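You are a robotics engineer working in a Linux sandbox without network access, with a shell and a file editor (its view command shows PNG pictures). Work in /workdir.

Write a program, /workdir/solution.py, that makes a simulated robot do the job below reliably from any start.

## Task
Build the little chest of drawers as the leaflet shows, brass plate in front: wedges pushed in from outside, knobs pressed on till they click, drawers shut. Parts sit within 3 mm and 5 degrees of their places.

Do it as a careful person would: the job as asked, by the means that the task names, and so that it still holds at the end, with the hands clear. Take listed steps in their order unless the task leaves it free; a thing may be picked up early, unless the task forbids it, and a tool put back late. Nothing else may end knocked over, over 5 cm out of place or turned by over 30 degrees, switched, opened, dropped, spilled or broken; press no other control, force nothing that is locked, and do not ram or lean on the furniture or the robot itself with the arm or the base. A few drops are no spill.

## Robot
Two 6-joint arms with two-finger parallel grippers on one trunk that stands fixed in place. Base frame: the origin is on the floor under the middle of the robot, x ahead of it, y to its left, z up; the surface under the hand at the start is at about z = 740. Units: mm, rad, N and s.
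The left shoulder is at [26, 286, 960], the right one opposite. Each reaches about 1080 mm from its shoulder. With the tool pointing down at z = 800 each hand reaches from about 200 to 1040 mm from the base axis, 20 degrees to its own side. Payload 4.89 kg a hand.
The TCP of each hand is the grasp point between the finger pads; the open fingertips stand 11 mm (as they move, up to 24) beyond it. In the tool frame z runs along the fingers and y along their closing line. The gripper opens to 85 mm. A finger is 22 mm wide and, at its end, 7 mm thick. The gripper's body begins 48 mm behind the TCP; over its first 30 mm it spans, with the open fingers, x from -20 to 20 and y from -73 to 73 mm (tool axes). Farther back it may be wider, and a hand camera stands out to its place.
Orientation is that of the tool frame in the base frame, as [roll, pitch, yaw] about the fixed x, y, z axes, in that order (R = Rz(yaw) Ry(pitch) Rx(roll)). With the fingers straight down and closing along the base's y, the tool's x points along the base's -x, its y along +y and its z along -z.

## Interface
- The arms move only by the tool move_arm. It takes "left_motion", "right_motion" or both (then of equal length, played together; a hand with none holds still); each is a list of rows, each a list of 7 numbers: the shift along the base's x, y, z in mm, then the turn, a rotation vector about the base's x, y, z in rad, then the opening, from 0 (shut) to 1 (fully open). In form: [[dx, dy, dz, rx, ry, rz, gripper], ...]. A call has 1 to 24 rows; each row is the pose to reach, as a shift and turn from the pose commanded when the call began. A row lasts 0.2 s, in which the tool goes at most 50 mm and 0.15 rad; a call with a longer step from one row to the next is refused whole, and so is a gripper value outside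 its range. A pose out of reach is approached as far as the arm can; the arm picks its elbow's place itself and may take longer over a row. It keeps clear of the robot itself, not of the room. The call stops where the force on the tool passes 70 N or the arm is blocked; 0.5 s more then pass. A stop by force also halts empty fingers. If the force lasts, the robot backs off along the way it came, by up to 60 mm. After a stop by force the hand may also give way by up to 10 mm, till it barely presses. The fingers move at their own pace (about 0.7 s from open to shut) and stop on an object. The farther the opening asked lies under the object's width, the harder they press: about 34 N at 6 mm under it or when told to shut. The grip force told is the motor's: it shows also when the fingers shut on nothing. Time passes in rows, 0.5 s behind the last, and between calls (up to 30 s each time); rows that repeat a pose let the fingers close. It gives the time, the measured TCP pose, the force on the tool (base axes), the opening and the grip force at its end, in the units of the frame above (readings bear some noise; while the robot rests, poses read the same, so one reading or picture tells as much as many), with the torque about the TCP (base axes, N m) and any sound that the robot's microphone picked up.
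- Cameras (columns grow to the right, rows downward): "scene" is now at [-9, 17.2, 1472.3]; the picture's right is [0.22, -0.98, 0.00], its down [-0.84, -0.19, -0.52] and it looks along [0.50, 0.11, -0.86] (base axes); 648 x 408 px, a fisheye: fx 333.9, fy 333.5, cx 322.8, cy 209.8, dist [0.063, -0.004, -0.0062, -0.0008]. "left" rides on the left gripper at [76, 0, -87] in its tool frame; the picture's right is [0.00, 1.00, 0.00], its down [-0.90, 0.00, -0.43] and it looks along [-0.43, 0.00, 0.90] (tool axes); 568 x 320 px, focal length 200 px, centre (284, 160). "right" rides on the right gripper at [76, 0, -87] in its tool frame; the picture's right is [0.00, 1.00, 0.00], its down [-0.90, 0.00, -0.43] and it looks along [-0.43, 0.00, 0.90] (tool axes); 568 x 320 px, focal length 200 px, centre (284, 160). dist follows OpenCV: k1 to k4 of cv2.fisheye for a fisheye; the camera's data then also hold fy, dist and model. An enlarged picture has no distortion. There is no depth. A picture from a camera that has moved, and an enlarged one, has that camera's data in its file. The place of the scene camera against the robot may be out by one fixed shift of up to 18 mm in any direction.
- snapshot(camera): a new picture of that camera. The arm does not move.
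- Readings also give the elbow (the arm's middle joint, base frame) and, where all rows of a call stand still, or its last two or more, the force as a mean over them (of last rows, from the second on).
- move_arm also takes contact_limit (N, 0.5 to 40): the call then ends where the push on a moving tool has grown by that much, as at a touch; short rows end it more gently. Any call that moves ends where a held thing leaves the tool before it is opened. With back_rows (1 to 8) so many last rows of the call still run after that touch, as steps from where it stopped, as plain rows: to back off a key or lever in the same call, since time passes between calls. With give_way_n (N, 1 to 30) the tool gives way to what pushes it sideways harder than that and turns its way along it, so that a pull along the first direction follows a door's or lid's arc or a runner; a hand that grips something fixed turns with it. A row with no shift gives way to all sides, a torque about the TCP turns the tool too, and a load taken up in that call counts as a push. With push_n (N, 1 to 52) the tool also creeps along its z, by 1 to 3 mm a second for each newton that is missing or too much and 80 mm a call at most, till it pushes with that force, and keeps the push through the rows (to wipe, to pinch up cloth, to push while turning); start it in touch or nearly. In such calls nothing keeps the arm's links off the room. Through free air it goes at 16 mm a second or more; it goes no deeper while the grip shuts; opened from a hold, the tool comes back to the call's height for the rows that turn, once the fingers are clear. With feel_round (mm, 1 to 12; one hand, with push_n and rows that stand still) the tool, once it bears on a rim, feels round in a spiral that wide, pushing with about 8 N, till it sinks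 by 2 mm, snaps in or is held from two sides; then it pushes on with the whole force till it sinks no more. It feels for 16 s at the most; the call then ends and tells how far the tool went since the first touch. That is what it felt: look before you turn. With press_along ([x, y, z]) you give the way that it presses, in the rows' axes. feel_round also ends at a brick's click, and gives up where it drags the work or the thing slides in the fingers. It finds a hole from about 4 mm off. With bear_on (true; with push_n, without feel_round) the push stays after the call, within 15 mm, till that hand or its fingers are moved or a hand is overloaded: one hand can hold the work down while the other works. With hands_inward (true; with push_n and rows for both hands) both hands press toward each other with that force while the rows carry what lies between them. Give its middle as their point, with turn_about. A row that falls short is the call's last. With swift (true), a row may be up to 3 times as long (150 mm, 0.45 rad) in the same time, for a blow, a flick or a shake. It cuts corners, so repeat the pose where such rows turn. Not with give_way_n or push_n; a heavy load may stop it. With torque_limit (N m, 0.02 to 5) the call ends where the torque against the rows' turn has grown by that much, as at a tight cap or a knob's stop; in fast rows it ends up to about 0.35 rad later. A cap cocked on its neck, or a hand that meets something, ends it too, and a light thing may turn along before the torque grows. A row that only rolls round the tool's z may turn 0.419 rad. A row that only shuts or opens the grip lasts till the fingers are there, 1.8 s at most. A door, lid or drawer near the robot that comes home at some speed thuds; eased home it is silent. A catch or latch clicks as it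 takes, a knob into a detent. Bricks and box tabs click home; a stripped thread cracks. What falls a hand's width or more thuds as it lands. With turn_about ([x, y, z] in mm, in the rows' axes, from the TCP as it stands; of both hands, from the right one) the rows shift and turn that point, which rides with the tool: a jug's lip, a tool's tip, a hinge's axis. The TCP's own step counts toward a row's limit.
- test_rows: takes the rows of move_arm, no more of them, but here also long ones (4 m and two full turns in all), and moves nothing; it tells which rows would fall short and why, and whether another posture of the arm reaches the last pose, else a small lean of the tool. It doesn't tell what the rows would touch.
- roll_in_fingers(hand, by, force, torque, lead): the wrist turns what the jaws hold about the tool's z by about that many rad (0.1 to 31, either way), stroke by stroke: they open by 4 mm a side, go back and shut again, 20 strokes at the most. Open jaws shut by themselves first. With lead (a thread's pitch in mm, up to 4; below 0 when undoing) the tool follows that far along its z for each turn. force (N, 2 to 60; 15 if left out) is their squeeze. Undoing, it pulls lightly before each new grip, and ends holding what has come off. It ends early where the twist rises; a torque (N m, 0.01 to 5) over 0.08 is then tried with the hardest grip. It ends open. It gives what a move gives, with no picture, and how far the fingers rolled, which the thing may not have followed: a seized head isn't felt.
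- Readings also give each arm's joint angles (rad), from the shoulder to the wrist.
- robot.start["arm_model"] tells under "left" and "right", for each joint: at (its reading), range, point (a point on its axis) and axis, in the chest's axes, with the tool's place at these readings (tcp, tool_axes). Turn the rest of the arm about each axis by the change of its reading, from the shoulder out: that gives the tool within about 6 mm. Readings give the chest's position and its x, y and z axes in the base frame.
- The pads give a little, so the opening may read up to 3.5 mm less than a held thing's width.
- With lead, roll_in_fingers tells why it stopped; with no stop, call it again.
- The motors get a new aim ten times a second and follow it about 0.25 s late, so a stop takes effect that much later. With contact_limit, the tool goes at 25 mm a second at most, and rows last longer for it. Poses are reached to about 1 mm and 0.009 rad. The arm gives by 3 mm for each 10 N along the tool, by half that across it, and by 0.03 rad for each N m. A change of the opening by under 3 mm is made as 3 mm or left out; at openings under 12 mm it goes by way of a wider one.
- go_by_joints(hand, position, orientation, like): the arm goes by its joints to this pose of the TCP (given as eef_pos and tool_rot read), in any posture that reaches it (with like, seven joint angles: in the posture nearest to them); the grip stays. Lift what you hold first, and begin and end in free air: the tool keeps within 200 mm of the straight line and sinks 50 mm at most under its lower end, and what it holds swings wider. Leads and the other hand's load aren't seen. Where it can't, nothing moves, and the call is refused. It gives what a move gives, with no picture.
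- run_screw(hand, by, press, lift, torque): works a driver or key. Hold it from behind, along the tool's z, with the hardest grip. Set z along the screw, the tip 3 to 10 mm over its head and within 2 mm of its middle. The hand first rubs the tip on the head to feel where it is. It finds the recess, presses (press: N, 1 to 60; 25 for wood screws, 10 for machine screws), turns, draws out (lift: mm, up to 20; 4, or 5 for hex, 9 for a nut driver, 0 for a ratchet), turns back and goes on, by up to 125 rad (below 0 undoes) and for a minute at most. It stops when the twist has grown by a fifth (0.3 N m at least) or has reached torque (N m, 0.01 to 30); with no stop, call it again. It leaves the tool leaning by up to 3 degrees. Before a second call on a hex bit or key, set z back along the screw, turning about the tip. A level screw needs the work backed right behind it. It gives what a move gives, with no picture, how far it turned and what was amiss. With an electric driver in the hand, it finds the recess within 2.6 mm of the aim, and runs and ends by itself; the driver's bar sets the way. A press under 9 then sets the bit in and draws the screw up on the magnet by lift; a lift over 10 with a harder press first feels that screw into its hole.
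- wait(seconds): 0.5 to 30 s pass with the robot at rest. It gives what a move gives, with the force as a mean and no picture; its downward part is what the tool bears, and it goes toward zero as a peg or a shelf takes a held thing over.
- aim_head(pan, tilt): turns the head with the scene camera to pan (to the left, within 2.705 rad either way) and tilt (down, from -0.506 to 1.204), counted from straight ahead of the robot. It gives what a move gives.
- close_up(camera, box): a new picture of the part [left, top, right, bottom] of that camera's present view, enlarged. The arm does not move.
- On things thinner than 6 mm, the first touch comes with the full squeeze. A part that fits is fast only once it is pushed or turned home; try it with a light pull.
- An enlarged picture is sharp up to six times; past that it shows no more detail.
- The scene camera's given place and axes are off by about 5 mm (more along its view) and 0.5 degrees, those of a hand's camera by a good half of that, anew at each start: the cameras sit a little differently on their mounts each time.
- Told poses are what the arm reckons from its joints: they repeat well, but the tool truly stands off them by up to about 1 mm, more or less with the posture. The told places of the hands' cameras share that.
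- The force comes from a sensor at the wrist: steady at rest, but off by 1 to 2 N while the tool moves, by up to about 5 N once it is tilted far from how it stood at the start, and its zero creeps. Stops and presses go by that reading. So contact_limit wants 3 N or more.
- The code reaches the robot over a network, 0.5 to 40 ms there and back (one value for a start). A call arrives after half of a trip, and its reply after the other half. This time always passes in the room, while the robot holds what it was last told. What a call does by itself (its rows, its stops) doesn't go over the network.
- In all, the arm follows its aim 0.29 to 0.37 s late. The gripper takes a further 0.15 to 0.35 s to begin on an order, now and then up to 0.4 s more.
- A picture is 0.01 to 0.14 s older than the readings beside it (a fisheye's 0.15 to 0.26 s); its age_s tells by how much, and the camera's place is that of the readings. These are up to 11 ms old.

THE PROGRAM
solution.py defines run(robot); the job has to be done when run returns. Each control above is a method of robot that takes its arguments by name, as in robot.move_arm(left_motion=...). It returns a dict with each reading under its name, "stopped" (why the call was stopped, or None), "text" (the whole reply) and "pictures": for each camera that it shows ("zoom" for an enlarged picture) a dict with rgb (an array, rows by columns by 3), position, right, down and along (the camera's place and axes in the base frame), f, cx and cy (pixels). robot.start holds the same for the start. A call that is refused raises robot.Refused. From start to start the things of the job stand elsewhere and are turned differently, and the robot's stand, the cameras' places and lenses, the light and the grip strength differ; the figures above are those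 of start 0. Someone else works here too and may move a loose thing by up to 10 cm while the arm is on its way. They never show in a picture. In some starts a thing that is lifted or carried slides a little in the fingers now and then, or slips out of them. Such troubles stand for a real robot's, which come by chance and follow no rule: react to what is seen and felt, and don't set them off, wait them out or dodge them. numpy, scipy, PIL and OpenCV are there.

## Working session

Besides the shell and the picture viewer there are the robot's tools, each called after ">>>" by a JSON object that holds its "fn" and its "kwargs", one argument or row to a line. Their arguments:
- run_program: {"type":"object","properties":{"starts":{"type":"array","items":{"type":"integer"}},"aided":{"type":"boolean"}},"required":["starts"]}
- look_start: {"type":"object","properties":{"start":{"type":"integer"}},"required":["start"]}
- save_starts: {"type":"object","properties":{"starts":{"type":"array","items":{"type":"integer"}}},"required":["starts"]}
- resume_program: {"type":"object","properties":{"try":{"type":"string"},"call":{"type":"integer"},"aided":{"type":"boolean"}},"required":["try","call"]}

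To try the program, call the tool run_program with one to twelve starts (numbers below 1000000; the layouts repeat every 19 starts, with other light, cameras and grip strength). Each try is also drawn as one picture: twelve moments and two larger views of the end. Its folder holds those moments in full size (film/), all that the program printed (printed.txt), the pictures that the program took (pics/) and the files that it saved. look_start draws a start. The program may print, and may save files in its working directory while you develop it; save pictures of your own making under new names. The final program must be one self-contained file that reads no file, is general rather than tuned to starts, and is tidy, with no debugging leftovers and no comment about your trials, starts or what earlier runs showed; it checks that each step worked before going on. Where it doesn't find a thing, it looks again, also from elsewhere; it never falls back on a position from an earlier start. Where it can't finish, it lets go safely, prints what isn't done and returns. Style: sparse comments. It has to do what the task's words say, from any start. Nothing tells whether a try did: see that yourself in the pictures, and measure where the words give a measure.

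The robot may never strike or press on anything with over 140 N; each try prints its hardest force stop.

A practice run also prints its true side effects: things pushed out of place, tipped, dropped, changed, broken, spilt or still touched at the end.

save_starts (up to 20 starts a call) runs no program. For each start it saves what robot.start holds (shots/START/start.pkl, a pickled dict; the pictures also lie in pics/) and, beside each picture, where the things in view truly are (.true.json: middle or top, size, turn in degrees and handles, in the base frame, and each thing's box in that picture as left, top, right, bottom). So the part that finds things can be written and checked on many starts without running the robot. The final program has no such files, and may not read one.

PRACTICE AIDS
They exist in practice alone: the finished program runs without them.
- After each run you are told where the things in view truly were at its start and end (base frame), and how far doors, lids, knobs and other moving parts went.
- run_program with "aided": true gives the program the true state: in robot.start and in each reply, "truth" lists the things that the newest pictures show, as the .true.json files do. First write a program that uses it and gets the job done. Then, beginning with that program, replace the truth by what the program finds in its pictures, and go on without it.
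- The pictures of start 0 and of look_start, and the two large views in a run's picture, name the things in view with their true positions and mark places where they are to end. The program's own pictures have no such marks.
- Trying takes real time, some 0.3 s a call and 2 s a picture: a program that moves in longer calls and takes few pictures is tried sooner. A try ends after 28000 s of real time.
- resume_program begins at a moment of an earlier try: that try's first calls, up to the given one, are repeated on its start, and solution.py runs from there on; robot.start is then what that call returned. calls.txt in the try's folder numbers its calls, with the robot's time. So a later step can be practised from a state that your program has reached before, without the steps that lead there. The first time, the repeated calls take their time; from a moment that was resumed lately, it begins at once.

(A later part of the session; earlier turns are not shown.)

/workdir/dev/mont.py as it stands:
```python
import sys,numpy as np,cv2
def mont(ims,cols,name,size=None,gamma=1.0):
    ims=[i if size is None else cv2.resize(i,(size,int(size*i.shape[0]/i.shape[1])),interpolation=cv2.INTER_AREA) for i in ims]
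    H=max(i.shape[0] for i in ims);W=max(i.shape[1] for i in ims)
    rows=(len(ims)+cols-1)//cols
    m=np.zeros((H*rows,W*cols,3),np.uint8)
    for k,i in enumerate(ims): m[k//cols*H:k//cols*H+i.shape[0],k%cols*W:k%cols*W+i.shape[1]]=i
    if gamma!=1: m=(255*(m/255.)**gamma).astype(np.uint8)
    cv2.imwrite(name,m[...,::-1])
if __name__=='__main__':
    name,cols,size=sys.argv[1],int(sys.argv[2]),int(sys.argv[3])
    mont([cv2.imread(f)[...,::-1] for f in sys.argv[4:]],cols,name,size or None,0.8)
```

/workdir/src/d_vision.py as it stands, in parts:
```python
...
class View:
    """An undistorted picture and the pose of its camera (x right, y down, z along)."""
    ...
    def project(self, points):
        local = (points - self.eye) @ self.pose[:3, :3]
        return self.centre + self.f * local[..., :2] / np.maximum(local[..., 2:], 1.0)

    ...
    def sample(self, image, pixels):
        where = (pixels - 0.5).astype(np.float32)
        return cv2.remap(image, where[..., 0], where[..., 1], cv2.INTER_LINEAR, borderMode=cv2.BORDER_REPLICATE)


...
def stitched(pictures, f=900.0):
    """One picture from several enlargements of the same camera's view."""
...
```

```bash
cd /workdir; cat src/d_vision.py dev/lib.py dev/mini.py dev/truth.py
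```

```text
# ---------------------------------------------------------------- seeing

class View:
    """An undistorted picture and the pose of its camera (x right, y down, z along)."""

    def __init__(self, picture, correction=np.eye(4)):
        self.rgb = np.asarray(picture['rgb'])
        self.f, self.centre = picture['f'], np.array([picture['cx'], picture['cy']])
        self.size = np.array(self.rgb.shape[1::-1])
        self.told = camera_pose(picture)
        self.pose = self.told @ correction
        self.tone = cv2.GaussianBlur(np.log(self.rgb.astype(np.float32) + 25), (0, 0), 0.7)
        self.blockers = []

    @property
    def eye(self):
        return self.pose[:3, 3]

    def project(self, points):
        local = (points - self.eye) @ self.pose[:3, :3]
        return self.centre + self.f * local[..., :2] / np.maximum(local[..., 2:], 1.0)

    def rays(self, pixels):
        flat = (np.asarray(pixels, float) - self.centre) / self.f
        return np.concatenate([flat, np.ones_like(flat[..., :1])], -1) @ self.pose[:3, :3].T

    def on_plane(self, pixels, height):
        rays = self.rays(pixels)
        return self.eye + rays * (height - self.eye[2]) / np.minimum(rays[..., 2:], -1e-3)

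    def pixel_size(self, point):
        return max((point - self.eye) @ self.pose[:3, 2], 30.0) / self.f

    def shows(self, points, others=(), border=3):
        pixels = self.project(points)
        seen = ((pixels > border) & (pixels < self.size - border)).all(1)
        for shape, pose, margin in [(*other, -0.005) for other in others] + self.blockers:
            if seen.any():
                back = inv(pose)
                seen[seen] = ~shape.hides(place(back, points[seen]), place(back, self.eye), margin)
        return seen

    def sample(self, image, pixels):
        where = (pixels - 0.5).astype(np.float32)
        return cv2.remap(image, where[..., 0], where[..., 1], cv2.INTER_LINEAR, borderMode=cv2.BORDER_REPLICATE)


def camera_pose(picture):
    pose = shift(*picture['position'])
    pose[:3, :3] = Rotation.from_matrix(np.array([picture[k] for k in ('right', 'down', 'along')]).T).as_matrix()
    return pose


def visible_edges(view, shape, pose, others=()):
    """Edge points in sight: in space, in the picture, and their normals in the picture."""
    eye = place(inv(pose), view.eye)
    sight = unit(eye - shape.points)
    outline = (sight * shape.n1).sum(1) * (sight * shape.n2).sum(1) < 0
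    keep = np.flatnonzero((outline | ~shape.soft) & (np.abs((sight * shape.along).sum(1)) < 0.97))
    keep = keep[view.shows(place(pose, shape.points[keep]), [(shape, pose), *others])]
    points = place(pose, shape.points[keep])
    pixels = view.project(points)
    along = unit(view.project(points + 0.1 * shape.along[keep] @ pose[:3, :3].T) - pixels)
    return points, pixels, along[:, ::-1] * [1, -1]


class EdgeScan:
    """Contrast across a shape's edges in one view, and how a change of its pose shifts them."""
    STEP = 0.5

    def __init__(self, view, shape, pose, others, spread):
        points, pixels, normals = visible_edges(view, shape, pose, others)
        local = (points - view.eye) @ view.pose[:3, :3]
        slope = np.c_[normals, -(normals * local[:, :2]).sum(1) / local[:, 2]] * view.f / local[:, 2:]
        slope = slope @ view.pose[:3, :3].T
        self.jacobian = np.c_[slope, np.cross(points - pose[:3, 3], slope)]
        self.count = len(points)
        if not self.count:
            return
        self.reach = int(np.clip(np.linalg.norm(self.jacobian @ spread, axis=1).max() + 4, 5, 70) / self.STEP)
        self.offsets = np.arange(-self.reach, self.reach + 1) * self.STEP
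        lines = pixels[:, None] + normals[:, None] * (np.arange(-self.reach - 2, self.reach + 3) * self.STEP)[:, None]
        aside = normals[:, None, ::-1] * [1, -1]
        tones = np.mean([view.sample(view.tone, lines + k * aside) for k in (-2, -1, 0, 1, 2)], axis=0)
        self.contrast = np.linalg.norm(tones[:, 4:] - tones[:, :-4], axis=2)
        self.strength = self.contrast ** 2 / (self.contrast ** 2 + 0.12 ** 2)

    def score(self, steps, blur):
        """Summed edge strength after each of the steps."""
        merit = cv2.GaussianBlur(self.strength, (0, 1), max(blur / self.STEP, 0.5))
        index = np.rint(steps @ self.jacobian.T / self.STEP).astype(int) + self.reach
        return merit[np.arange(self.count), np.clip(index, 0, 2 * self.reach)].sum(1)

    def nearest(self, step, width):
        """For each point the offset and weight of the edge that best explains it after the step."""
        left, mid, right = self.contrast[:, :-2], self.contrast[:, 1:-1], self.contrast[:, 2:]
        peak = (mid > left) & (mid >= right)
        offsets = self.offsets[1:-1] + self.STEP * 0.5 * (right - left) / np.maximum(2 * mid - left - right, 1e-6) * peak
        miss = offsets - (self.jacobian @ step)[:, None]
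        weight = peak * self.strength[:, 1:-1] * np.exp(-0.5 * (miss / width) ** 2)
        best = np.arange(self.count), weight.argmax(1)
        return offsets[best], weight[best]


def leeway(shifts, turns, frame=np.eye(4)):
    """Columns: how far a pose may be off along (mm) and about (degrees) the frame's axes."""
    axes = frame[:3, :3]
    return np.block([[axes * shifts, np.zeros((3, 3))], [np.zeros((3, 3)), axes * rad(turns)]])


class Fit:
    """The pose, near a guess, at which a shape's edges lie on those in the views."""

    def __init__(self, views, shape, guess, spread, others=(), search=True):
        self.pose, self.match, self.count, self.information = guess, 0.0, 0, np.zeros((6, 6))
        used = np.zeros(6)
        for stage in range(0 if search else 1, 3):
            scans = [EdgeScan(view, shape, self.pose, others, spread * (stage == 0)) for view in views]
            scans = [scan for scan in scans if scan.count]
            self.count = sum(scan.count for scan in scans)
            if self.count < 8:
                self.match = 0.0
                return
            change = self._search(scans, spread) if stage == 0 else np.zeros(6)
            change = self._settle(scans, spread, used, change, (1.5, 1.0, 0.7)[stage])
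            used += change
            self.pose = moved(self.pose, spread @ change)
        self.match = np.concatenate([scan.nearest(spread @ change, 1.0)[1] for scan in scans]).mean()

    @staticmethod
    def _search(scans, spread):
        random = np.random.default_rng(0)
        swing = np.median(np.concatenate([np.linalg.norm(scan.jacobian @ spread, axis=1) for scan in scans]))
        best = np.zeros((1, 6))
        for scale, count in ((1.0, 4000), (0.3, 2000), (0.12, 1000), (0.05, 600)):
            tries = best[random.integers(len(best), size=count)] + scale * random.uniform(-1, 1, (count, 6))
            tries = np.vstack([best, np.clip(tries, -1.1, 1.1)])
            scores = sum(scan.score(tries @ spread.T, max(0.12 * scale * swing, 0.5)) for scan in scans)
            best = tries[np.argsort(-scores * (1 - 0.01 * (tries ** 2).sum(1)))[:12]]
        return best[0]

    def _settle(self, scans, spread, used, change, width):
        jacobian = np.vstack([scan.jacobian for scan in scans])
        slopes = jacobian @ spread
        for _ in range(4):
            offsets, weights = map(np.concatenate, zip(*(scan.nearest(spread @ change, width) for scan in scans)))
            weights = weights * 0.5
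            change = np.linalg.solve(slopes.T @ (slopes * weights[:, None]) + 4 * np.eye(6),
                                     slopes.T @ (weights * offsets) - 4 * used)
        self.information = jacobian.T @ (jacobian * weights[:, None])
        return change


def calibrated(sightings, doubt):
    """The camera's offset from its told pose that makes several fits of one resting part agree.

    Returns that offset and the part's pose. Sightings are (view, fit) pairs."""
    start = flattened(sightings[0][1].pose)
    start[2, 3] = sightings[0][1].pose[2, 3]

    def misses(change):
        offset, pose = moved(np.eye(4), change[:6]), moved(start, np.r_[change[6:9], 0, 0, change[9]])
        rows = [change[:6] / doubt]
        for view, fit in sightings:
            expected = view.pose @ inv(view.told @ offset) @ pose
            noise = np.linalg.inv(fit.information + 1e-3 * np.eye(6)) + np.diag([0.2] * 3 + [0.001] * 3) ** 2
            rows.append(np.linalg.solve(np.linalg.cholesky(noise), step_between(fit.pose, expected)))
        return np.concatenate(rows)

    change = least_squares(misses, np.zeros(10), x_scale=[1, 1, 1, 0.003, 0.003, 0.003, 1, 1, 1, 0.01]).x
    return moved(np.eye(4), change[:6]), moved(start, np.r_[change[6:9], 0, 0, change[9]])


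def flattened(pose):
    return shift(*pose[:3, 3]) @ turn(Z, heading_of(pose[:3, 0]))


def stitched(pictures, f=900.0):
    """One picture from several enlargements of the same camera's view."""
    spans = [(np.array([(0, 0), p['rgb'].shape[1::-1]]) - (p['cx'], p['cy'])) * f / p['f'] for p in pictures]
    low, high = np.min(spans, axis=(0, 1)), np.max(spans, axis=(0, 1))
    width, height = (high - low).astype(int)
    total, weight = np.zeros((height, width, 3), np.float32), np.full((height, width, 1), 1e-6, np.float32)
    for picture, span in zip(pictures, spans):
        scale = f / picture['f']
        warp = np.c_[np.eye(2) * scale, span[0] - low + (scale - 1) / 2]
        rows, columns = (np.minimum(np.arange(n), np.arange(n)[::-1]) for n in picture['rgb'].shape[:2])
        fade = cv2.warpAffine(np.minimum.outer(rows, columns).astype(np.float32), warp, (width, height))[..., None]
        total += fade * cv2.warpAffine(picture['rgb'], warp, (width, height), borderMode=cv2.BORDER_REPLICATE)
        weight += fade
    return {**pictures[0], 'rgb': (total / weight).astype(np.uint8), 'f': f, 'cx': -low[0], 'cy': -low[1]}

import glob,os
_here=os.path.dirname(os.path.abspath(__file__))
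for _f in sorted(glob.glob(_here+'/../src/*.py')): exec(compile(open(_f).read(),_f,'exec'))
import pickle,sys,time
from mont import mont
def overlay(view,items,scale=2,gamma=.75,others=()):
    im=cv2.resize((255*(view.rgb/255.)**gamma).astype(np.uint8),None,fx=scale,fy=scale,interpolation=cv2.INTER_CUBIC)
    for k,(shape,pose) in enumerate(items):
        _,px,_=visible_edges(view,shape,pose,[o for j,o in enumerate(items) if j!=k]+list(others))
        col=[(0,255,255),(255,255,0),(255,0,255),(0,255,0),(60,60,255)][k%5]
        for u,v in px: cv2.circle(im,(int((u*scale-.5)*16),int((v*scale-.5)*16)),12,col,-1,cv2.LINE_AA,4)
    return im
np.set_printoptions(precision=2,suppress=True,linewidth=160)
import numpy as np, pickle, time
from scipy.spatial.transform import Rotation as Rot
def Rz(a): return Rot.from_euler('z',a).as_matrix()
def Ry(a): return Rot.from_euler('y',a).as_matrix()
def Rx(a): return Rot.from_euler('x',a).as_matrix()
DOWN=np.diag([-1.,1,-1])
def tool(heading,tilt=0.):
    return Rz(np.radians(heading))@Ry(-np.radians(tilt))@DOWN
CAMP=np.array([76,0,-87.]); CAMA=np.array([-.431,0,.9024])
class Bot:
    def __init__(s,robot):
        s.r=robot; s.last=robot.start; s.grip={'left':1.,'right':1.}; s.log=[]
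    def pose(s,h):
        return np.array(s.last[h+'_eef_pos'],float),Rot.from_euler('xyz',s.last[h+'_tool_rot']).as_matrix()
    def go(s,h,p,R=None,g=None,step=40,**kw):
        p0,R0=s.pose(h); R=R0 if R is None else R
        if g is not None: s.grip[h]=g
        d=np.array(p,float)-p0; w=Rot.from_matrix(R@R0.T).as_rotvec()
        n=int(max(np.linalg.norm(d)/step,np.linalg.norm(w)/.13))+1
        done=0
        while done<n:
            k=min(24,n-done)
            rows=[[*(d*i/n),*(w*i/n),s.grip[h]] for i in range(1,k+1)]
            s.last=s.r.move_arm(**{h+'_motion':[[float(x) for x in r] for r in rows]},**kw); done+=k
            if s.last['stopped']: print('STOP',s.last['stopped']); break
        e=np.linalg.norm(s.pose(h)[0]-p)
        if e>3: print('short',h,p,e,s.last['text'][-300:])
        return s.last
    def shot(s,h,P,rad,tag=''):
        p,R=s.pose(h); c=p+R@CAMP
        ax=np.array([R@[0,1,0],R@[-.9024,0,-.431],R@CAMA]); q=ax@(np.array(P)-c)
        u,v=284+200*q[0]/q[2],160+200*q[1]/q[2]; r=200*rad/q[2]
        box=[int(max(0,u-r)),int(max(0,v-r)),int(min(568,u+r)),int(min(320,v+r))]
        z=s.r.close_up(camera=h,box=box)['pictures']['zoom']
        s.log.append(dict(tag=tag,hand=h,pic=z,tcp=p,R=R))
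        return z
    def view(s,h,P,heading,tilt,dist,rad,tag='',up=12):
        R=tool(heading,tilt); d=R@(Ry(np.radians(-up))@CAMA)
        p=np.array(P)-dist*d-R@CAMP
        p0,_=s.pose(h); zt=max(p0[2],p[2],930)
        s.go(h,[p0[0],p0[1],zt]); s.go(h,[p[0],p[1],zt],R); s.go(h,p,R); s.last=s.r.wait(seconds=.5)
        return s.shot(h,P,rad,tag)
    def save(s,name): pickle.dump(s.log,open(name,'wb'))
from lib import *
NAMES={'chest plinth':('plinth',9),'left chest side':('left side',-50),'right chest side':('right side',-50),'chest partition':('partition',-33.5),'chest backboard':('back',-38.5),'chest shelf':('shelf',-4),'chest cover board':('cover',-17),'tusk wedge':('wedge',-7),'small drawer':('drawer',-18),'drawer knob':('knob',-5)}
def truth_items(tr):
    out=[]
    for t in tr:
        if t['name'] in NAMES:
            k,dz=NAMES[t['name']]; T=shift(*t['centre'])@turn(Z,t['yaw'])
            if k=='knob' and t['tilt']>45: T=T@turn(X,90)
            out.append((k,T@shift(z=dz)))
    return out
```

```bash
cd /workdir; cat solution.py; python3 - <<'E'
import pickle
s=pickle.load(open('shots/0/start.pkl','rb'))
print(s.keys())
import pprint
pprint.pprint(s['arm_model'])
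s=pickle.load(open('runs/006_start0/survey.pkl','rb'))
for t in s['truth']: print(t)
print([ (p['rgb'].shape,p['f']) for p in s['pics']])
E
```

```text
import numpy as np, pickle, time
from scipy.spatial.transform import Rotation as Rot
def Rz(a): return Rot.from_euler('z',a).as_matrix()
def Ry(a): return Rot.from_euler('y',a).as_matrix()
def Rx(a): return Rot.from_euler('x',a).as_matrix()
DOWN=np.diag([-1.,1,-1])
def tool(heading,tilt=0.):
    return Rz(np.radians(heading))@Ry(-np.radians(tilt))@DOWN
CAMP=np.array([76,0,-87.]); CAMA=np.array([-.431,0,.9024])
class Bot:
    def __init__(s,robot):
        s.r=robot; s.last=robot.start; s.grip={'left':1.,'right':1.}; s.log=[]
    def pose(s,h):
        return np.array(s.last[h+'_eef_pos'],float),Rot.from_euler('xyz',s.last[h+'_tool_rot']).as_matrix()
    def go(s,h,p,R=None,g=None,step=40,**kw):
        p0,R0=s.pose(h); R=R0 if R is None else R
        if g is not None: s.grip[h]=g
        d=np.array(p,float)-p0; w=Rot.from_matrix(R@R0.T).as_rotvec()
        n=int(max(np.linalg.norm(d)/step,np.linalg.norm(w)/.13))+1
        done=0
        while done<n:
            k=min(24,n-done)
            rows=[[*(d*i/n),*(w*i/n),s.grip[h]] for i in range(1,k+1)]
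            s.last=s.r.move_arm(**{h+'_motion':[[float(x) for x in r] for r in rows]},**kw); done+=k
            if s.last['stopped']: print('STOP',s.last['stopped']); break
        e=np.linalg.norm(s.pose(h)[0]-p)
        if e>3: print('short',h,p,e,s.last['text'][-300:])
        return s.last
    def shot(s,h,P,rad,tag=''):
        p,R=s.pose(h); c=p+R@CAMP
        ax=np.array([R@[0,1,0],R@[-.9024,0,-.431],R@CAMA]); q=ax@(np.array(P)-c)
        u,v=284+200*q[0]/q[2],160+200*q[1]/q[2]; r=200*rad/q[2]
        box=[int(max(0,u-r)),int(max(0,v-r)),int(min(568,u+r)),int(min(320,v+r))]
        z=s.r.close_up(camera=h,box=box)['pictures']['zoom']
        s.log.append(dict(tag=tag,hand=h,pic=z,tcp=p,R=R))
        return z
    def view(s,h,P,heading,tilt,dist,rad,tag='',up=12):
        R=tool(heading,tilt); d=R@(Ry(np.radians(-up))@CAMA)
        p=np.array(P)-dist*d-R@CAMP
        p0,_=s.pose(h); zt=max(p0[2],p[2],930)
        s.go(h,[p0[0],p0[1],zt]); s.go(h,[p[0],p[1],zt],R); s.go(h,p,R); s.last=s.r.wait(seconds=.5)
        return s.shot(h,P,rad,tag)
    def save(s,name): pickle.dump(s.log,open(name,'wb'))
def run(robot):
    b=Bot(robot); t=time.time()
    dl=np.array([380,430,1100])-b.pose('left')[0]; dr=np.array([380,-430,1100])-b.pose('right')[0]
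    n=int(max(np.linalg.norm(dl),np.linalg.norm(dr))/48)+1
    b.last=robot.move_arm(left_motion=[[*map(float,dl*i/n),0,0,0,1] for i in range(1,n+1)],right_motion=[[*map(float,dr*i/n),0,0,0,1] for i in range(1,n+1)])
    robot.aim_head(pan=0.0,tilt=0.9); robot.wait(seconds=.5)
    out=[robot.snapshot(camera='scene')['pictures']['scene']]
    for top in (20,200):
        for left in (50,230,410):
            out.append(robot.close_up(camera='scene',box=[left,top,left+188,top+188])['pictures']['zoom'])
    pickle.dump(dict(pics=out,truth=robot.start['truth']),open('survey.pkl','wb'))
    print(time.time()-t)
dict_keys(['stopped', 'text', 'clock', 'left_eef_pos', 'left_tool_rot', 'left_ft_force', 'left_wrist_torque', 'left_grip_width', 'left_finger_force', 'left_joint angles', 'left_elbow', 'right_eef_pos', 'right_tool_rot', 'right_ft_force', 'right_wrist_torque', 'right_grip_width', 'right_finger_force', 'right_joint angles', 'right_elbow', 'chest position', 'chest axes', 'head pan, tilt', 'pictures', 'arm_model'])
{'left': {'at': [0.25168, 0.10559, 0.0, 1.68459, 1.79088, 1.57045, 0.25185],
          'axis': [[0.0, 0.0, -1.0],
                   [0.249, 0.9685, 0.0],
                   [0.0, 0.0, 0.0],
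                   [0.249, 0.9685, 0.0],
                   [-0.249, -0.9685, 0.0],
                   [0.9685, -0.249, 0.0006],
                   [-0.0005, 0.0006, 1.0]],
          'point': [[60.0, 420.0, 0.0],
                    [25.6, 286.3, 0.0],
                    [25.6, 286.3, 0.0],
                    [101.6, 402.1, 422.6],
                    [472.2, 306.8, 337.3],
                    [440.6, 183.8, 337.3],
                    [537.5, 158.8, 237.4]],
          'range': [[-2.96706, 2.96706],
                    [-1.65806, 1.95477],
                    [0.0, 0.0],
                    [0.03491, 2.86234],
                    [-1.15192, 4.76475],
                    [-2.96706, 2.96706],
                    [-3.05433, 3.05433]],
          'slides': [False, False, False, False, False, False, False],
          'tcp': [537.5, 158.8, 95.3],
          'tool_axes': [[-1.0, -0.0001, -0.0005],
                        [-0.0001, 1.0, -0.0006],
                        [0.0005, -0.0006, -1.0]]},
 'right': {'at': [-0.09756, 0.14277, 0.0, 1.73486, 1.87832, 1.57132, -0.09687],
           'axis': [[0.0, 0.0, 1.0],
                    [0.0973, 0.9953, 0.0],
                    [0.0, 0.0, 0.0],
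                    [0.0973, 0.9953, 0.0],
                    [-0.0973, -0.9953, 0.0],
                    [-0.9953, 0.0973, -0.0007],
                    [0.0006, -0.0006, -1.0]],
           'point': [[60.0, -420.0, 0.0],
                     [73.4, -282.7, 0.0],
                     [73.4, -282.7, 0.0],
                     [120.9, -418.9, 420.7],
                     [492.8, -455.3, 302.3],
                     [505.1, -328.9, 302.3],
                     [604.7, -338.7, 202.4]],
           'range': [[-2.96706, 2.96706],
                     [-1.65806, 1.95477],
                     [0.0, 0.0],
                     [0.03491, 2.86234],
                     [-1.15192, 4.76475],
                     [-2.96706, 2.96706],
                     [-3.05433, 3.05433]],
           'slides': [False, False, False, False, False, False, False],
           'tcp': [604.8, -338.8, 60.3],
           'tool_axes': [[-1.0, 0.0005, -0.0006],
                         [0.0005, 1.0, -0.0006],
                         [0.0006, -0.0006, -1.0]]}}
{'name': 'chest plinth', 'centre': [412.0, 33.0, 749.0], 'size': [184.0, 112.0, 18.0], 'yaw': -99.0, 'tilt': 0, 'foot_top_z': [740.0, 758.0]}
{'name': 'left chest side', 'centre': [449.0, 305.0, 813.0], 'size': [12.0, 92.0, 128.0], 'yaw': -83.0, 'tilt': 0, 'foot_top_z': [749.0, 877.0]}
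{'name': 'right chest side', 'centre': [463.0, 186.0, 813.0], 'size': [12.0, 92.0, 128.0], 'yaw': -83.0, 'tilt': 0, 'foot_top_z': [749.0, 877.0]}
{'name': 'chest partition', 'centre': [456.0, 245.0, 796.0], 'size': [12.0, 80.0, 95.0], 'yaw': -83.0, 'tilt': 0, 'foot_top_z': [749.0, 844.0]}
{'name': 'chest backboard', 'centre': [537.0, 255.0, 789.0], 'size': [122.0, 6.0, 85.0], 'yaw': -83.0, 'tilt': 0, 'foot_top_z': [746.0, 831.0]}
{'name': 'chest shelf', 'centre': [310.0, -328.0, 744.0], 'size': [58.0, 80.0, 8.0], 'yaw': 169.0, 'tilt': 0, 'foot_top_z': [740.0, 748.0]}
{'name': 'chest shelf', 'centre': [464.0, -313.0, 744.0], 'size': [58.0, 80.0, 8.0], 'yaw': -83.0, 'tilt': 0, 'foot_top_z': [740.0, 748.0]}
{'name': 'chest cover board', 'centre': [311.0, 260.0, 757.0], 'size': [192.0, 112.0, 34.0], 'yaw': -89.0, 'tilt': 0, 'foot_top_z': [740.0, 774.0]}
{'name': 'tusk wedge', 'centre': [525.0, -20.0, 747.0], 'size': [44.0, 14.0, 14.0], 'yaw': 161.0, 'tilt': 0, 'foot_top_z': [740.0, 754.0]}
{'name': 'tusk wedge', 'centre': [600.0, -97.0, 747.0], 'size': [44.0, 14.0, 14.0], 'yaw': 114.0, 'tilt': 0, 'foot_top_z': [740.0, 754.0]}
{'name': 'small drawer', 'centre': [262.0, 7.0, 758.0], 'size': [51.0, 36.0, 80.0], 'yaw': -69.0, 'tilt': 90, 'foot_top_z': [740.0, 776.0]}
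{'name': 'small drawer', 'centre': [291.0, -164.0, 758.0], 'size': [51.0, 36.0, 80.0], 'yaw': -120.0, 'tilt': 90, 'foot_top_z': [740.0, 776.0]}
{'name': 'small drawer', 'centre': [411.0, -118.0, 758.0], 'size': [51.0, 36.0, 80.0], 'yaw': -104.0, 'tilt': 90, 'foot_top_z': [740.0, 776.0]}
{'name': 'small drawer', 'centre': [419.0, -222.0, 758.0], 'size': [51.0, 36.0, 80.0], 'yaw': -96.0, 'tilt': 90, 'foot_top_z': [740.0, 776.0]}
{'name': 'drawer knob', 'centre': [636.0, -233.0, 763.0], 'size': [15.0, 15.0, 26.0], 'yaw': -69.0, 'tilt': 0, 'foot_top_z': [750.0, 776.0]}
{'name': 'drawer knob', 'centre': [672.0, -219.0, 763.0], 'size': [15.0, 15.0, 26.0], 'yaw': -69.0, 'tilt': 0, 'foot_top_z': [750.0, 776.0]}
[((408, 648, 3), 333.9), ((648, 648, 3), 729.9), ((648, 648, 3), 1019.3), ((648, 648, 3), 722.7), ((648, 648, 3), 746.1), ((648, 648, 3), 1035.2), ((648, 648, 3), 739.3)]
```

View /workdir/start0/pics/000_scene.png

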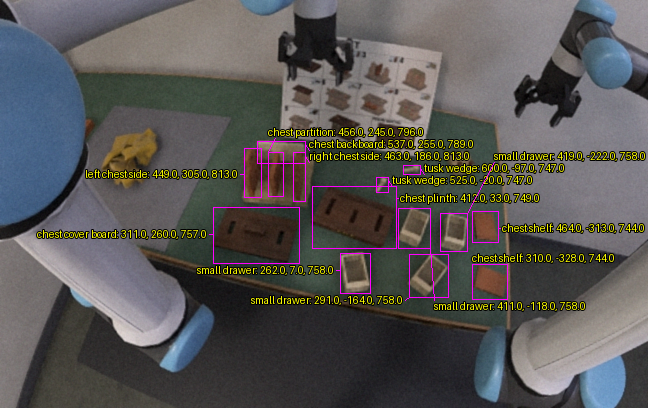

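>>> {"fn": "run_program", "kwargs": {
  "starts": [10,11,12,13,14,15,16,17,18],
  "aided": true
}}

```text
start 10: the program ran to its end; ended at 5 s after 10 calls; force stops 0; side effects: none; picture: runs/007_start10/film.png
truly, at the start (base frame, mm): chest plinth middle [623.0, 55.0, 749.0], turned 114.0 degrees; left chest side middle [905.0, 250.0, 813.0], turned -113.0 degrees; right chest side middle [858.0, 140.0, 813.0], turned -113.0 degrees; chest partition middle [882.0, 195.0, 796.0], turned -113.0 degrees; chest backboard middle [957.0, 163.0, 789.0], turned -113.0 degrees; chest shelf middle [390.0, -188.0, 744.0], turned 59.0 degrees; chest shelf middle [656.0, -388.0, 744.0], turned 144.0 degrees; chest cover board middle [786.0, 338.0, 757.0], turned 38.0 degrees; tusk wedge middle [719.0, -117.0, 747.0], turned 41.0 degrees; tusk wedge middle [645.0, -188.0, 747.0], turned 72.0 degrees; small drawer middle [426.0, 19.0, 758.0], turned -140.0 degrees; small drawer middle [364.0, -29.0, 758.0], turned -130.0 degrees; small drawer middle [542.0, -70.0, 758.0], turned -147.0 degrees; small drawer middle [504.0, -162.0, 758.0], turned -130.0 degrees; drawer knob middle [470.0, -221.0, 747.0], turned -118.0 degrees; chest leaflet middle [909.0, -157.0, 873.0], turned -132.0 degrees
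truly, at the end (base frame, mm): chest plinth middle [623.0, 55.0, 749.0], turned 114.0 degrees; left chest side middle [905.0, 250.0, 813.0], turned -113.0 degrees; right chest side middle [858.0, 140.0, 813.0], turned -113.0 degrees; chest partition middle [882.0, 195.0, 796.0], turned -113.0 degrees; chest backboard middle [957.0, 163.0, 789.0], turned -113.0 degrees; chest shelf middle [390.0, -188.0, 744.0], turned 59.0 degrees; chest shelf middle [656.0, -388.0, 744.0], turned 144.0 degrees; chest cover board middle [786.0, 338.0, 757.0], turned 38.0 degrees; tusk wedge middle [719.0, -117.0, 747.0], turned 41.0 degrees; tusk wedge middle [645.0, -188.0, 747.0], turned 72.0 degrees; small drawer middle [426.0, 19.0, 758.0], turned -140.0 degrees; small drawer middle [364.0, -29.0, 758.0], turned -130.0 degrees; small drawer middle [542.0, -70.0, 758.0], turned -147.0 degrees; small drawer middle [504.0, -162.0, 758.0], turned -130.0 degrees; drawer knob middle [470.0, -221.0, 747.0], turned -118.0 degrees; drawer knob middle [500.0, -278.0, 763.0], turned -137.0 degrees
17.8083074092865

start 11: the program ran to its end; ended at 4 s after 10 calls; force stops 0; side effects: none; picture: runs/007_start11/film.png
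truly, at the start (base frame, mm): chest plinth middle [746.0, 106.0, 749.0], turned -119.0 degrees; left chest side middle [971.0, 286.0, 813.0], turned -148.0 degrees; right chest side middle [869.0, 223.0, 813.0], turned -148.0 degrees; chest partition middle [920.0, 255.0, 796.0], turned -148.0 degrees; chest backboard middle [963.0, 185.0, 789.0], turned -148.0 degrees; chest shelf middle [370.0, -33.0, 744.0], turned -168.0 degrees; chest shelf middle [482.0, -105.0, 744.0], turned -138.0 degrees; chest cover board middle [757.0, 358.0, 757.0], turned -140.0 degrees; tusk wedge middle [696.0, -104.0, 747.0], turned -83.0 degrees; tusk wedge middle [606.0, -132.0, 747.0], turned 140.0 degrees; small drawer middle [535.0, 95.0, 758.0], turned -147.0 degrees; small drawer middle [452.0, 27.0, 758.0], turned -139.0 degrees; small drawer middle [630.0, 0.0, 758.0], turned -116.0 degrees; small drawer middle [548.0, -53.0, 758.0], turned -144.0 degrees; drawer knob middle [573.0, -218.0, 763.0], turned -125.0 degrees; drawer knob middle [604.0, -239.0, 763.0], turned -125.0 degrees
truly, at the end (base frame, mm): chest plinth middle [746.0, 106.0, 749.0], turned -119.0 degrees; left chest side middle [971.0, 286.0, 813.0], turned -148.0 degrees; right chest side middle [869.0, 223.0, 813.0], turned -148.0 degrees; chest partition middle [920.0, 255.0, 796.0], turned -148.0 degrees; chest backboard middle [963.0, 185.0, 789.0], turned -148.0 degrees; chest shelf middle [370.0, -33.0, 744.0], turned -168.0 degrees; chest shelf middle [482.0, -105.0, 744.0], turned -138.0 degrees; chest cover board middle [757.0, 358.0, 757.0], turned -140.0 degrees; tusk wedge middle [696.0, -104.0, 747.0], turned -83.0 degrees; tusk wedge middle [606.0, -132.0, 747.0], turned 140.0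 degrees; small drawer middle [535.0, 95.0, 758.0], turned -147.0 degrees; small drawer middle [452.0, 27.0, 758.0], turned -139.0 degrees; small drawer middle [630.0, 0.0, 758.0], turned -116.0 degrees; small drawer middle [548.0, -53.0, 758.0], turned -144.0 degrees; drawer knob middle [573.0, -218.0, 763.0], turned -125.0 degrees; drawer knob middle [552.0, -249.0, 763.0], turned -125.0 degrees
15.889252662658691

start 12: the program ran to its end; ended at 5 s after 10 calls; force stops 0; side effects: none; picture: runs/007_start12/film.png
truly, at the start (base frame, mm): chest plinth middle [748.0, -104.0, 749.0], turned -56.0 degrees; left chest side middle [965.0, 136.0, 813.0], turned -143.0 degrees; right chest side middle [869.0, 64.0, 813.0], turned -143.0 degrees; chest partition middle [917.0, 100.0, 796.0], turned -143.0 degrees; chest backboard middle [966.0, 35.0, 789.0], turned -143.0 degrees; chest shelf middle [426.0, -259.0, 744.0], turned -61.0 degrees; chest shelf middle [595.0, -483.0, 744.0], turned -15.0 degrees; chest cover board middle [680.0, 128.0, 757.0], turned 18.0 degrees; tusk wedge middle [655.0, -212.0, 747.0], turned -136.0 degrees; tusk wedge middle [577.0, -300.0, 747.0], turned 69.0 degrees; small drawer middle [536.0, -9.0, 758.0], turned -134.0 degrees; small drawer middle [377.0, -138.0, 758.0], turned -143.0 degrees; small drawer middle [586.0, -169.0, 758.0], turned -153.0 degrees; small drawer middle [531.0, -228.0, 758.0], turned -141.0 degrees; drawer knob middle [498.0, -346.0, 763.0], turned -159.0 degrees; drawer knob middle [512.0, -382.0, 763.0], turned -159.0 degrees
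truly, at the end (base frame, mm): chest plinth middle [748.0, -104.0, 749.0], turned -56.0 degrees; left chest side middle [965.0, 136.0, 813.0], turned -143.0 degrees; right chest side middle [869.0, 64.0, 813.0], turned -143.0 degrees; chest partition middle [917.0, 100.0, 796.0], turned -143.0 degrees; chest backboard middle [966.0, 35.0, 789.0], turned -143.0 degrees; chest shelf middle [426.0, -259.0, 744.0], turned -61.0 degrees; chest shelf middle [595.0, -483.0, 744.0], turned -15.0 degrees; chest cover board middle [680.0, 128.0, 757.0], turned 18.0 degrees; tusk wedge middle [655.0, -212.0, 747.0], turned -136.0 degrees; tusk wedge middle [577.0, -300.0, 747.0], turned 69.0 degrees; small drawer middle [536.0, -9.0, 758.0], turned -134.0 degrees; small drawer middle [377.0, -138.0, 758.0], turned -143.0 degrees; small drawer middle [586.0, -169.0, 758.0], turned -153.0 degrees; small drawer middle [531.0, -228.0, 758.0], turned -141.0 degrees; drawer knob middle [498.0, -346.0, 763.0], turned -159.0 degrees; drawer knob middle [512.0, -382.0, 763.0], turned -159.0 degrees
17.702707052230835

start 13: the program ran to its end; ended at 5 s after 10 calls; force stops 0; side effects: none; picture: runs/007_start13/film.png
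truly, at the start (base frame, mm): chest plinth middle [618.0, 128.0, 749.0], turned 140.0 degrees; left chest side middle [891.0, 210.0, 813.0], turned -143.0 degrees; right chest side middle [796.0, 137.0, 813.0], turned -143.0 degrees; chest partition middle [843.0, 173.0, 796.0], turned -143.0 degrees; chest backboard middle [893.0, 108.0, 789.0], turned -143.0 degrees; chest shelf middle [335.0, -95.0, 744.0], turned 56.0 degrees; chest shelf middle [453.0, -179.0, 744.0], turned -134.0 degrees; chest cover board middle [805.0, 349.0, 757.0], turned -134.0 degrees; tusk wedge middle [741.0, -50.0, 747.0], turned -103.0 degrees; tusk wedge middle [672.0, -180.0, 747.0], turned 44.0 degrees; small drawer middle [498.0, 79.0, 758.0], turned -128.0 degrees; small drawer middle [382.0, 22.0, 758.0], turned -146.0 degrees; small drawer middle [595.0, -55.0, 758.0], turned -141.0 degrees; small drawer middle [483.0, -92.0, 758.0], turned -124.0 degrees; drawer knob middle [509.0, -228.0, 763.0], turned -127.0 degrees; drawer knob middle [539.0, -251.0, 763.0], turned -127.0 degrees
truly, at the end (base frame, mm): chest plinth middle [618.0, 128.0, 749.0], turned 140.0 degrees; left chest side middle [891.0, 210.0, 813.0], turned -143.0 degrees; right chest side middle [796.0, 137.0, 813.0], turned -143.0 degrees; chest partition middle [843.0, 173.0, 796.0], turned -143.0 degrees; chest backboard middle [893.0, 108.0, 789.0], turned -143.0 degrees; chest shelf middle [335.0, -95.0, 744.0], turned 56.0 degrees; chest shelf middle [453.0, -179.0, 744.0], turned -134.0 degrees; chest cover board middle [805.0, 349.0, 757.0], turned -134.0 degrees; tusk wedge middle [741.0, -50.0, 747.0], turned -103.0 degrees; tusk wedge middle [672.0, -180.0, 747.0], turned 44.0 degrees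; small drawer middle [498.0, 79.0, 758.0], turned -128.0 degrees; small drawer middle [382.0, 22.0, 758.0], turned -146.0 degrees; small drawer middle [595.0, -55.0, 758.0], turned -141.0 degrees; small drawer middle [483.0, -92.0, 758.0], turned -124.0 degrees; drawer knob middle [509.0, -228.0, 763.0], turned -127.0 degrees; drawer knob middle [539.0, -251.0, 763.0], turned -127.0 degrees
13.964717388153076

start 14: the program ran to its end; ended at 5 s after 10 calls; force stops 0; side effects: none; picture: runs/007_start14/film.png
truly, at the start (base frame, mm): chest plinth middle [405.0, 26.0, 749.0], turned 1.0 degrees; left chest side middle [436.0, 343.0, 813.0], turned -83.0 degrees; right chest side middle [449.0, 224.0, 813.0], turned -83.0 degrees; chest partition middle [442.0, 284.0, 796.0], turned -83.0 degrees; chest backboard middle [524.0, 293.0, 789.0], turned -83.0 degrees; chest shelf middle [278.0, -287.0, 744.0], turned 180.0 degrees; chest shelf middle [470.0, -251.0, 744.0], turned 167.0 degrees; chest cover board middle [299.0, 314.0, 757.0], turned -95.0 degrees; tusk wedge middle [546.0, -101.0, 747.0], turned -135.0 degrees; tusk wedge middle [697.0, -149.0, 747.0], turned 1.0 degrees; small drawer middle [277.0, -94.0, 758.0], turned -98.0 degrees; small drawer middle [264.0, -196.0, 758.0], turned -75.0 degrees; small drawer middle [428.0, -110.0, 758.0], turned -110.0 degrees; small drawer middle [367.0, -230.0, 758.0], turned -88.0 degrees; drawer knob middle [598.0, -290.0, 763.0], turned -60.0 degrees; drawer knob middle [666.0, -250.0, 746.0], turned 41.0 degrees
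truly, at the end (base frame, mm): chest plinth middle [405.0, 26.0, 749.0], turned 1.0 degrees; left chest side middle [436.0, 343.0, 813.0], turned -83.0 degrees; right chest side middle [449.0, 224.0, 813.0], turned -83.0 degrees; chest partition middle [442.0, 284.0, 796.0], turned -83.0 degrees; chest backboard middle [524.0, 293.0, 789.0], turned -83.0 degrees; chest shelf middle [278.0, -287.0, 744.0], turned 180.0 degrees; chest shelf middle [470.0, -251.0, 744.0], turned 167.0 degrees; chest cover board middle [299.0, 314.0, 757.0], turned -95.0 degrees; tusk wedge middle [546.0, -101.0, 747.0], turned -135.0 degrees; tusk wedge middle [697.0, -149.0, 747.0], turned 1.0 degrees; small drawer middle [277.0, -94.0, 758.0], turned -98.0 degrees; small drawer middle [264.0, -196.0, 758.0], turned -75.0 degrees; small drawer middle [428.0, -110.0, 758.0], turned -110.0 degrees; small drawer middle [367.0, -230.0, 758.0], turned -88.0 degrees; drawer knob middle [598.0, -290.0, 763.0], turned -60.0 degrees; drawer knob middle [666.0, -250.0, 746.0], turned 41.0 degrees
14.061230659484863

start 15: the program ran to its end; ended at 5 s after 10 calls; force stops 0; side effects: none; picture: runs/007_start15/film.png
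truly, at the start (base frame, mm): chest plinth middle [706.0, 194.0, 749.0], turned 87.0 degrees; left chest side middle [913.0, 379.0, 813.0], turned -123.0 degrees; right chest side middle [848.0, 278.0, 813.0], turned -123.0 degrees; chest partition middle [881.0, 328.0, 796.0], turned -123.0 degrees; chest backboard middle [949.0, 284.0, 789.0], turned -123.0 degrees; chest shelf middle [379.0, 14.0, 744.0], turned -25.0 degrees; chest shelf middle [510.0, -90.0, 744.0], turned -143.0 degrees; chest cover board middle [827.0, 501.0, 757.0], turned -146.0 degrees; tusk wedge middle [678.0, -6.0, 747.0], turned 65.0 degrees; tusk wedge middle [623.0, -42.0, 747.0], turned 29.0 degrees; small drawer middle [527.0, 152.0, 758.0], turned -143.0 degrees; small drawer middle [443.0, 109.0, 758.0], turned -120.0 degrees; small drawer middle [592.0, 61.0, 758.0], turned -134.0 degrees; small drawer middle [534.0, 6.0, 758.0], turned -147.0 degrees; drawer knob middle [681.0, -93.0, 763.0], turned -156.0 degrees; drawer knob middle [697.0, -128.0, 763.0], turned -156.0 degrees
truly, at the end (base frame, mm): chest plinth middle [706.0, 194.0, 749.0], turned 87.0 degrees; left chest side middle [913.0, 379.0, 813.0], turned -123.0 degrees; right chest side middle [848.0, 278.0, 813.0], turned -123.0 degrees; chest partition middle [881.0, 328.0, 796.0], turned -123.0 degrees; chest backboard middle [949.0, 284.0, 789.0], turned -123.0 degrees; chest shelf middle [379.0, 14.0, 744.0], turned -25.0 degrees; chest shelf middle [510.0, -90.0, 744.0], turned -143.0 degrees; chest cover board middle [827.0, 501.0, 757.0], turned -146.0 degrees; tusk wedge middle [678.0, -6.0, 747.0], turned 65.0 degrees; tusk wedge middle [623.0, -42.0, 747.0], turned 29.0 degrees; small drawer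 middle [527.0, 152.0, 758.0], turned -143.0 degrees; small drawer middle [443.0, 109.0, 758.0], turned -120.0 degrees; small drawer middle [592.0, 61.0, 758.0], turned -134.0 degrees; small drawer middle [534.0, 6.0, 758.0], turned -147.0 degrees; drawer knob middle [681.0, -93.0, 763.0], turned -156.0 degrees; drawer knob middle [697.0, -128.0, 763.0], turned -156.0 degrees
12.427459955215454

start 16: the program ran to its end; ended at 5 s after 10 calls; force stops 0; side effects: none; picture: runs/007_start16/film.png
truly, at the start (base frame, mm): chest plinth middle [658.0, 179.0, 749.0], turned -118.0 degrees; left chest side middle [968.0, 229.0, 813.0], turned -148.0 degrees; right chest side middle [866.0, 165.0, 813.0], turned -148.0 degrees; chest partition middle [917.0, 197.0, 796.0], turned -148.0 degrees; chest backboard middle [960.0, 127.0, 789.0], turned -148.0 degrees; chest shelf middle [394.0, -71.0, 744.0], turned -173.0 degrees; chest shelf middle [498.0, -161.0, 744.0], turned 21.0 degrees; chest cover board middle [812.0, 343.0, 757.0], turned -137.0 degrees; tusk wedge middle [773.0, -20.0, 747.0], turned -131.0 degrees; tusk wedge middle [691.0, -121.0, 747.0], turned -84.0 degrees; small drawer middle [567.0, 58.0, 758.0], turned -139.0 degrees; small drawer middle [482.0, -19.0, 758.0], turned -150.0 degrees; small drawer middle [636.0, -33.0, 758.0], turned -134.0 degrees; small drawer middle [583.0, -112.0, 758.0], turned -130.0 degrees; drawer knob middle [596.0, -205.0, 763.0], turned -128.0 degrees; drawer knob middle [626.0, -229.0, 763.0], turned -128.0 degrees
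truly, at the end (base frame, mm): chest plinth middle [658.0, 179.0, 749.0], turned -118.0 degrees; left chest side middle [968.0, 229.0, 813.0], turned -148.0 degrees; right chest side middle [866.0, 165.0, 813.0], turned -148.0 degrees; chest partition middle [917.0, 197.0, 796.0], turned -148.0 degrees; chest backboard middle [960.0, 127.0, 789.0], turned -148.0 degrees; chest shelf middle [394.0, -71.0, 744.0], turned -173.0 degrees; chest shelf middle [498.0, -161.0, 744.0], turned 21.0 degrees; chest cover board middle [812.0, 343.0, 757.0], turned -137.0 degrees; tusk wedge middle [773.0, -20.0, 747.0], turned -131.0 degrees; tusk wedge middle [691.0, -121.0, 747.0], turned -84.0 degrees; small drawer middle [567.0, 58.0, 758.0], turned -139.0 degrees; small drawer middle [482.0, -19.0, 758.0], turned -150.0 degrees; small drawer middle [636.0, -33.0, 758.0], turned -134.0 degrees; small drawer middle [583.0, -112.0, 758.0], turned -130.0 degrees; drawer knob middle [546.0, -224.0, 747.0], turned 173.0 degrees; drawer knob middle [602.0, -259.0, 763.0], turned -128.0 degrees
13.031075716018677

start 17: the program ran to its end; ended at 4 s after 10 calls; force stops 0; side effects: none; picture: runs/007_start17/film.png
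truly, at the start (base frame, mm): chest plinth middle [759.0, 0.0, 749.0], turned -20.0 degrees; left chest side middle [939.0, 273.0, 813.0], turned -117.0 degrees; right chest side middle [884.0, 166.0, 813.0], turned -117.0 degrees; chest partition middle [912.0, 219.0, 796.0], turned -117.0 degrees; chest backboard middle [984.0, 182.0, 789.0], turned -117.0 degrees; chest shelf middle [365.0, -88.0, 744.0], turned -35.0 degrees; chest shelf middle [660.0, -328.0, 744.0], turned -117.0 degrees; chest cover board middle [657.0, 200.0, 757.0], turned -145.0 degrees; tusk wedge middle [710.0, -177.0, 747.0], turned -135.0 degrees; tusk wedge middle [616.0, -201.0, 747.0], turned 18.0 degrees; small drawer middle [520.0, 7.0, 758.0], turned -134.0 degrees; small drawer middle [450.0, -40.0, 758.0], turned -128.0 degrees; small drawer middle [636.0, -82.0, 758.0], turned -136.0 degrees; small drawer middle [559.0, -122.0, 758.0], turned -121.0 degrees; drawer knob middle [498.0, -181.0, 763.0], turned -147.0 degrees; drawer knob middle [519.0, -213.0, 763.0], turned -147.0 degrees
truly, at the end (base frame, mm): chest plinth middle [759.0, 0.0, 749.0], turned -20.0 degrees; left chest side middle [939.0, 273.0, 813.0], turned -117.0 degrees; right chest side middle [884.0, 166.0, 813.0], turned -117.0 degrees; chest partition middle [912.0, 219.0, 796.0], turned -117.0 degrees; chest backboard middle [984.0, 182.0, 789.0], turned -117.0 degrees; chest shelf middle [365.0, -88.0, 744.0], turned -35.0 degrees; chest shelf middle [660.0, -328.0, 744.0], turned -117.0 degrees; chest cover board middle [657.0, 200.0, 757.0], turned -145.0 degrees; tusk wedge middle [710.0, -177.0, 747.0], turned -135.0 degrees; tusk wedge middle [616.0, -201.0, 747.0], turned 18.0 degrees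; small drawer middle [520.0, 7.0, 758.0], turned -134.0 degrees; small drawer middle [450.0, -40.0, 758.0], turned -128.0 degrees; small drawer middle [636.0, -82.0, 758.0], turned -136.0 degrees; small drawer middle [559.0, -122.0, 758.0], turned -121.0 degrees; drawer knob middle [498.0, -181.0, 763.0], turned -147.0 degrees; drawer knob middle [519.0, -213.0, 763.0], turned -147.0 degrees
13.785967350006104

start 18: the program ran to its end; ended at 5 s after 10 calls; force stops 0; side effects: none; picture: runs/007_start18/film.png
truly, at the start (base frame, mm): chest plinth middle [560.0, 3.0, 749.0], turned 77.0 degrees; left chest side middle [603.0, 308.0, 813.0], turned -72.0 degrees; right chest side middle [640.0, 194.0, 813.0], turned -72.0 degrees; chest partition middle [621.0, 251.0, 796.0], turned -72.0 degrees; chest backboard middle [699.0, 277.0, 789.0], turned -72.0 degrees; chest shelf middle [401.0, -367.0, 744.0], turned -10.0 degrees; chest shelf middle [574.0, -366.0, 744.0], turned 121.0 degrees; chest cover board middle [462.0, 295.0, 757.0], turned -83.0 degrees; tusk wedge middle [729.0, -96.0, 747.0], turned -52.0 degrees; tusk wedge middle [735.0, -175.0, 747.0], turned 36.0 degrees; small drawer middle [405.0, -99.0, 758.0], turned -102.0 degrees; small drawer middle [421.0, -236.0, 758.0], turned -86.0 degrees; small drawer middle [606.0, -166.0, 758.0], turned -100.0 degrees; small drawer middle [527.0, -258.0, 758.0], turned -124.0 degrees; drawer knob middle [726.0, -282.0, 763.0], turned -89.0 degrees; drawer knob middle [773.0, -241.0, 746.0], turned 67.0 degrees
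truly, at the end (base frame, mm): chest plinth middle [560.0, 3.0, 749.0], turned 77.0 degrees; left chest side middle [603.0, 308.0, 813.0], turned -72.0 degrees; right chest side middle [640.0, 194.0, 813.0], turned -72.0 degrees; chest partition middle [621.0, 251.0, 796.0], turned -72.0 degrees; chest backboard middle [699.0, 277.0, 789.0], turned -72.0 degrees; chest shelf middle [401.0, -367.0, 744.0], turned -10.0 degrees; chest shelf middle [574.0, -366.0, 744.0], turned 121.0 degrees; chest cover board middle [462.0, 295.0, 757.0], turned -83.0 degrees; tusk wedge middle [729.0, -96.0, 747.0], turned -52.0 degrees; tusk wedge middle [735.0, -175.0, 747.0], turned 36.0 degrees; small drawer middle [405.0, -99.0, 758.0], turned -102.0 degrees; small drawer middle [421.0, -236.0, 758.0], turned -86.0 degrees; small drawer middle [606.0, -166.0, 758.0], turned -100.0 degrees; small drawer middle [527.0, -258.0, 758.0], turned -124.0 degrees; drawer knob middle [726.0, -282.0, 763.0], turned -89.0 degrees; drawer knob middle [773.0, -241.0, 746.0], turned 67.0 degrees
15.732667207717896
```

```bash
cd /workdir; mkdir -p data; for s in $(seq 0 18); do cp runs/00[67]_start$s/survey.pkl data/survey$s.pkl; done; cat dev/mont.py; cat > dev/t7.py <<'E'
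from lib import *
ims=[]
for s in range(19):
    d=pickle.load(open(f'data/survey{s}.pkl','rb'))
    v=View(stitched(d['pics'][1:]))
    xs=np.arange(1150,150,-2.);ys=np.arange(650,-650,-2.)
    P=np.stack([*np.meshgrid(xs,ys,indexing='ij'),np.full((len(xs),len(ys)),745.)],-1)
    im=v.sample(v.rgb,v.project(P)).copy()
    for x in range(200,1150,200): cv2.line(im,(0,(1150-x)//2),(12,(1150-x)//2),(255,255,0),2)
    cv2.putText(im,str(s),(20,40),0,1.2,(255,255,0),2)
    ims.append(im)
mont(ims[:9],3,'pics/lay_a.png',650,0.8)
mont(ims[9:],3,'pics/lay_b.png',650,0.8)
E
python3 dev/t7.py
```

```text
import sys,numpy as np,cv2
def mont(ims,cols,name,size=None,gamma=1.0):
    ims=[i if size is None else cv2.resize(i,(size,int(size*i.shape[0]/i.shape[1])),interpolation=cv2.INTER_AREA) for i in ims]
    H=max(i.shape[0] for i in ims);W=max(i.shape[1] for i in ims)
    rows=(len(ims)+cols-1)//cols
    m=np.zeros((H*rows,W*cols,3),np.uint8)
    for k,i in enumerate(ims): m[k//cols*H:k//cols*H+i.shape[0],k%cols*W:k%cols*W+i.shape[1]]=i
    if gamma!=1: m=(255*(m/255.)**gamma).astype(np.uint8)
    cv2.imwrite(name,m[...,::-1])
if __name__=='__main__':
    name,cols,size=sys.argv[1],int(sys.argv[2]),int(sys.argv[3])
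    mont([cv2.imread(f)[...,::-1] for f in sys.argv[4:]],cols,name,size or None,0.8)
```

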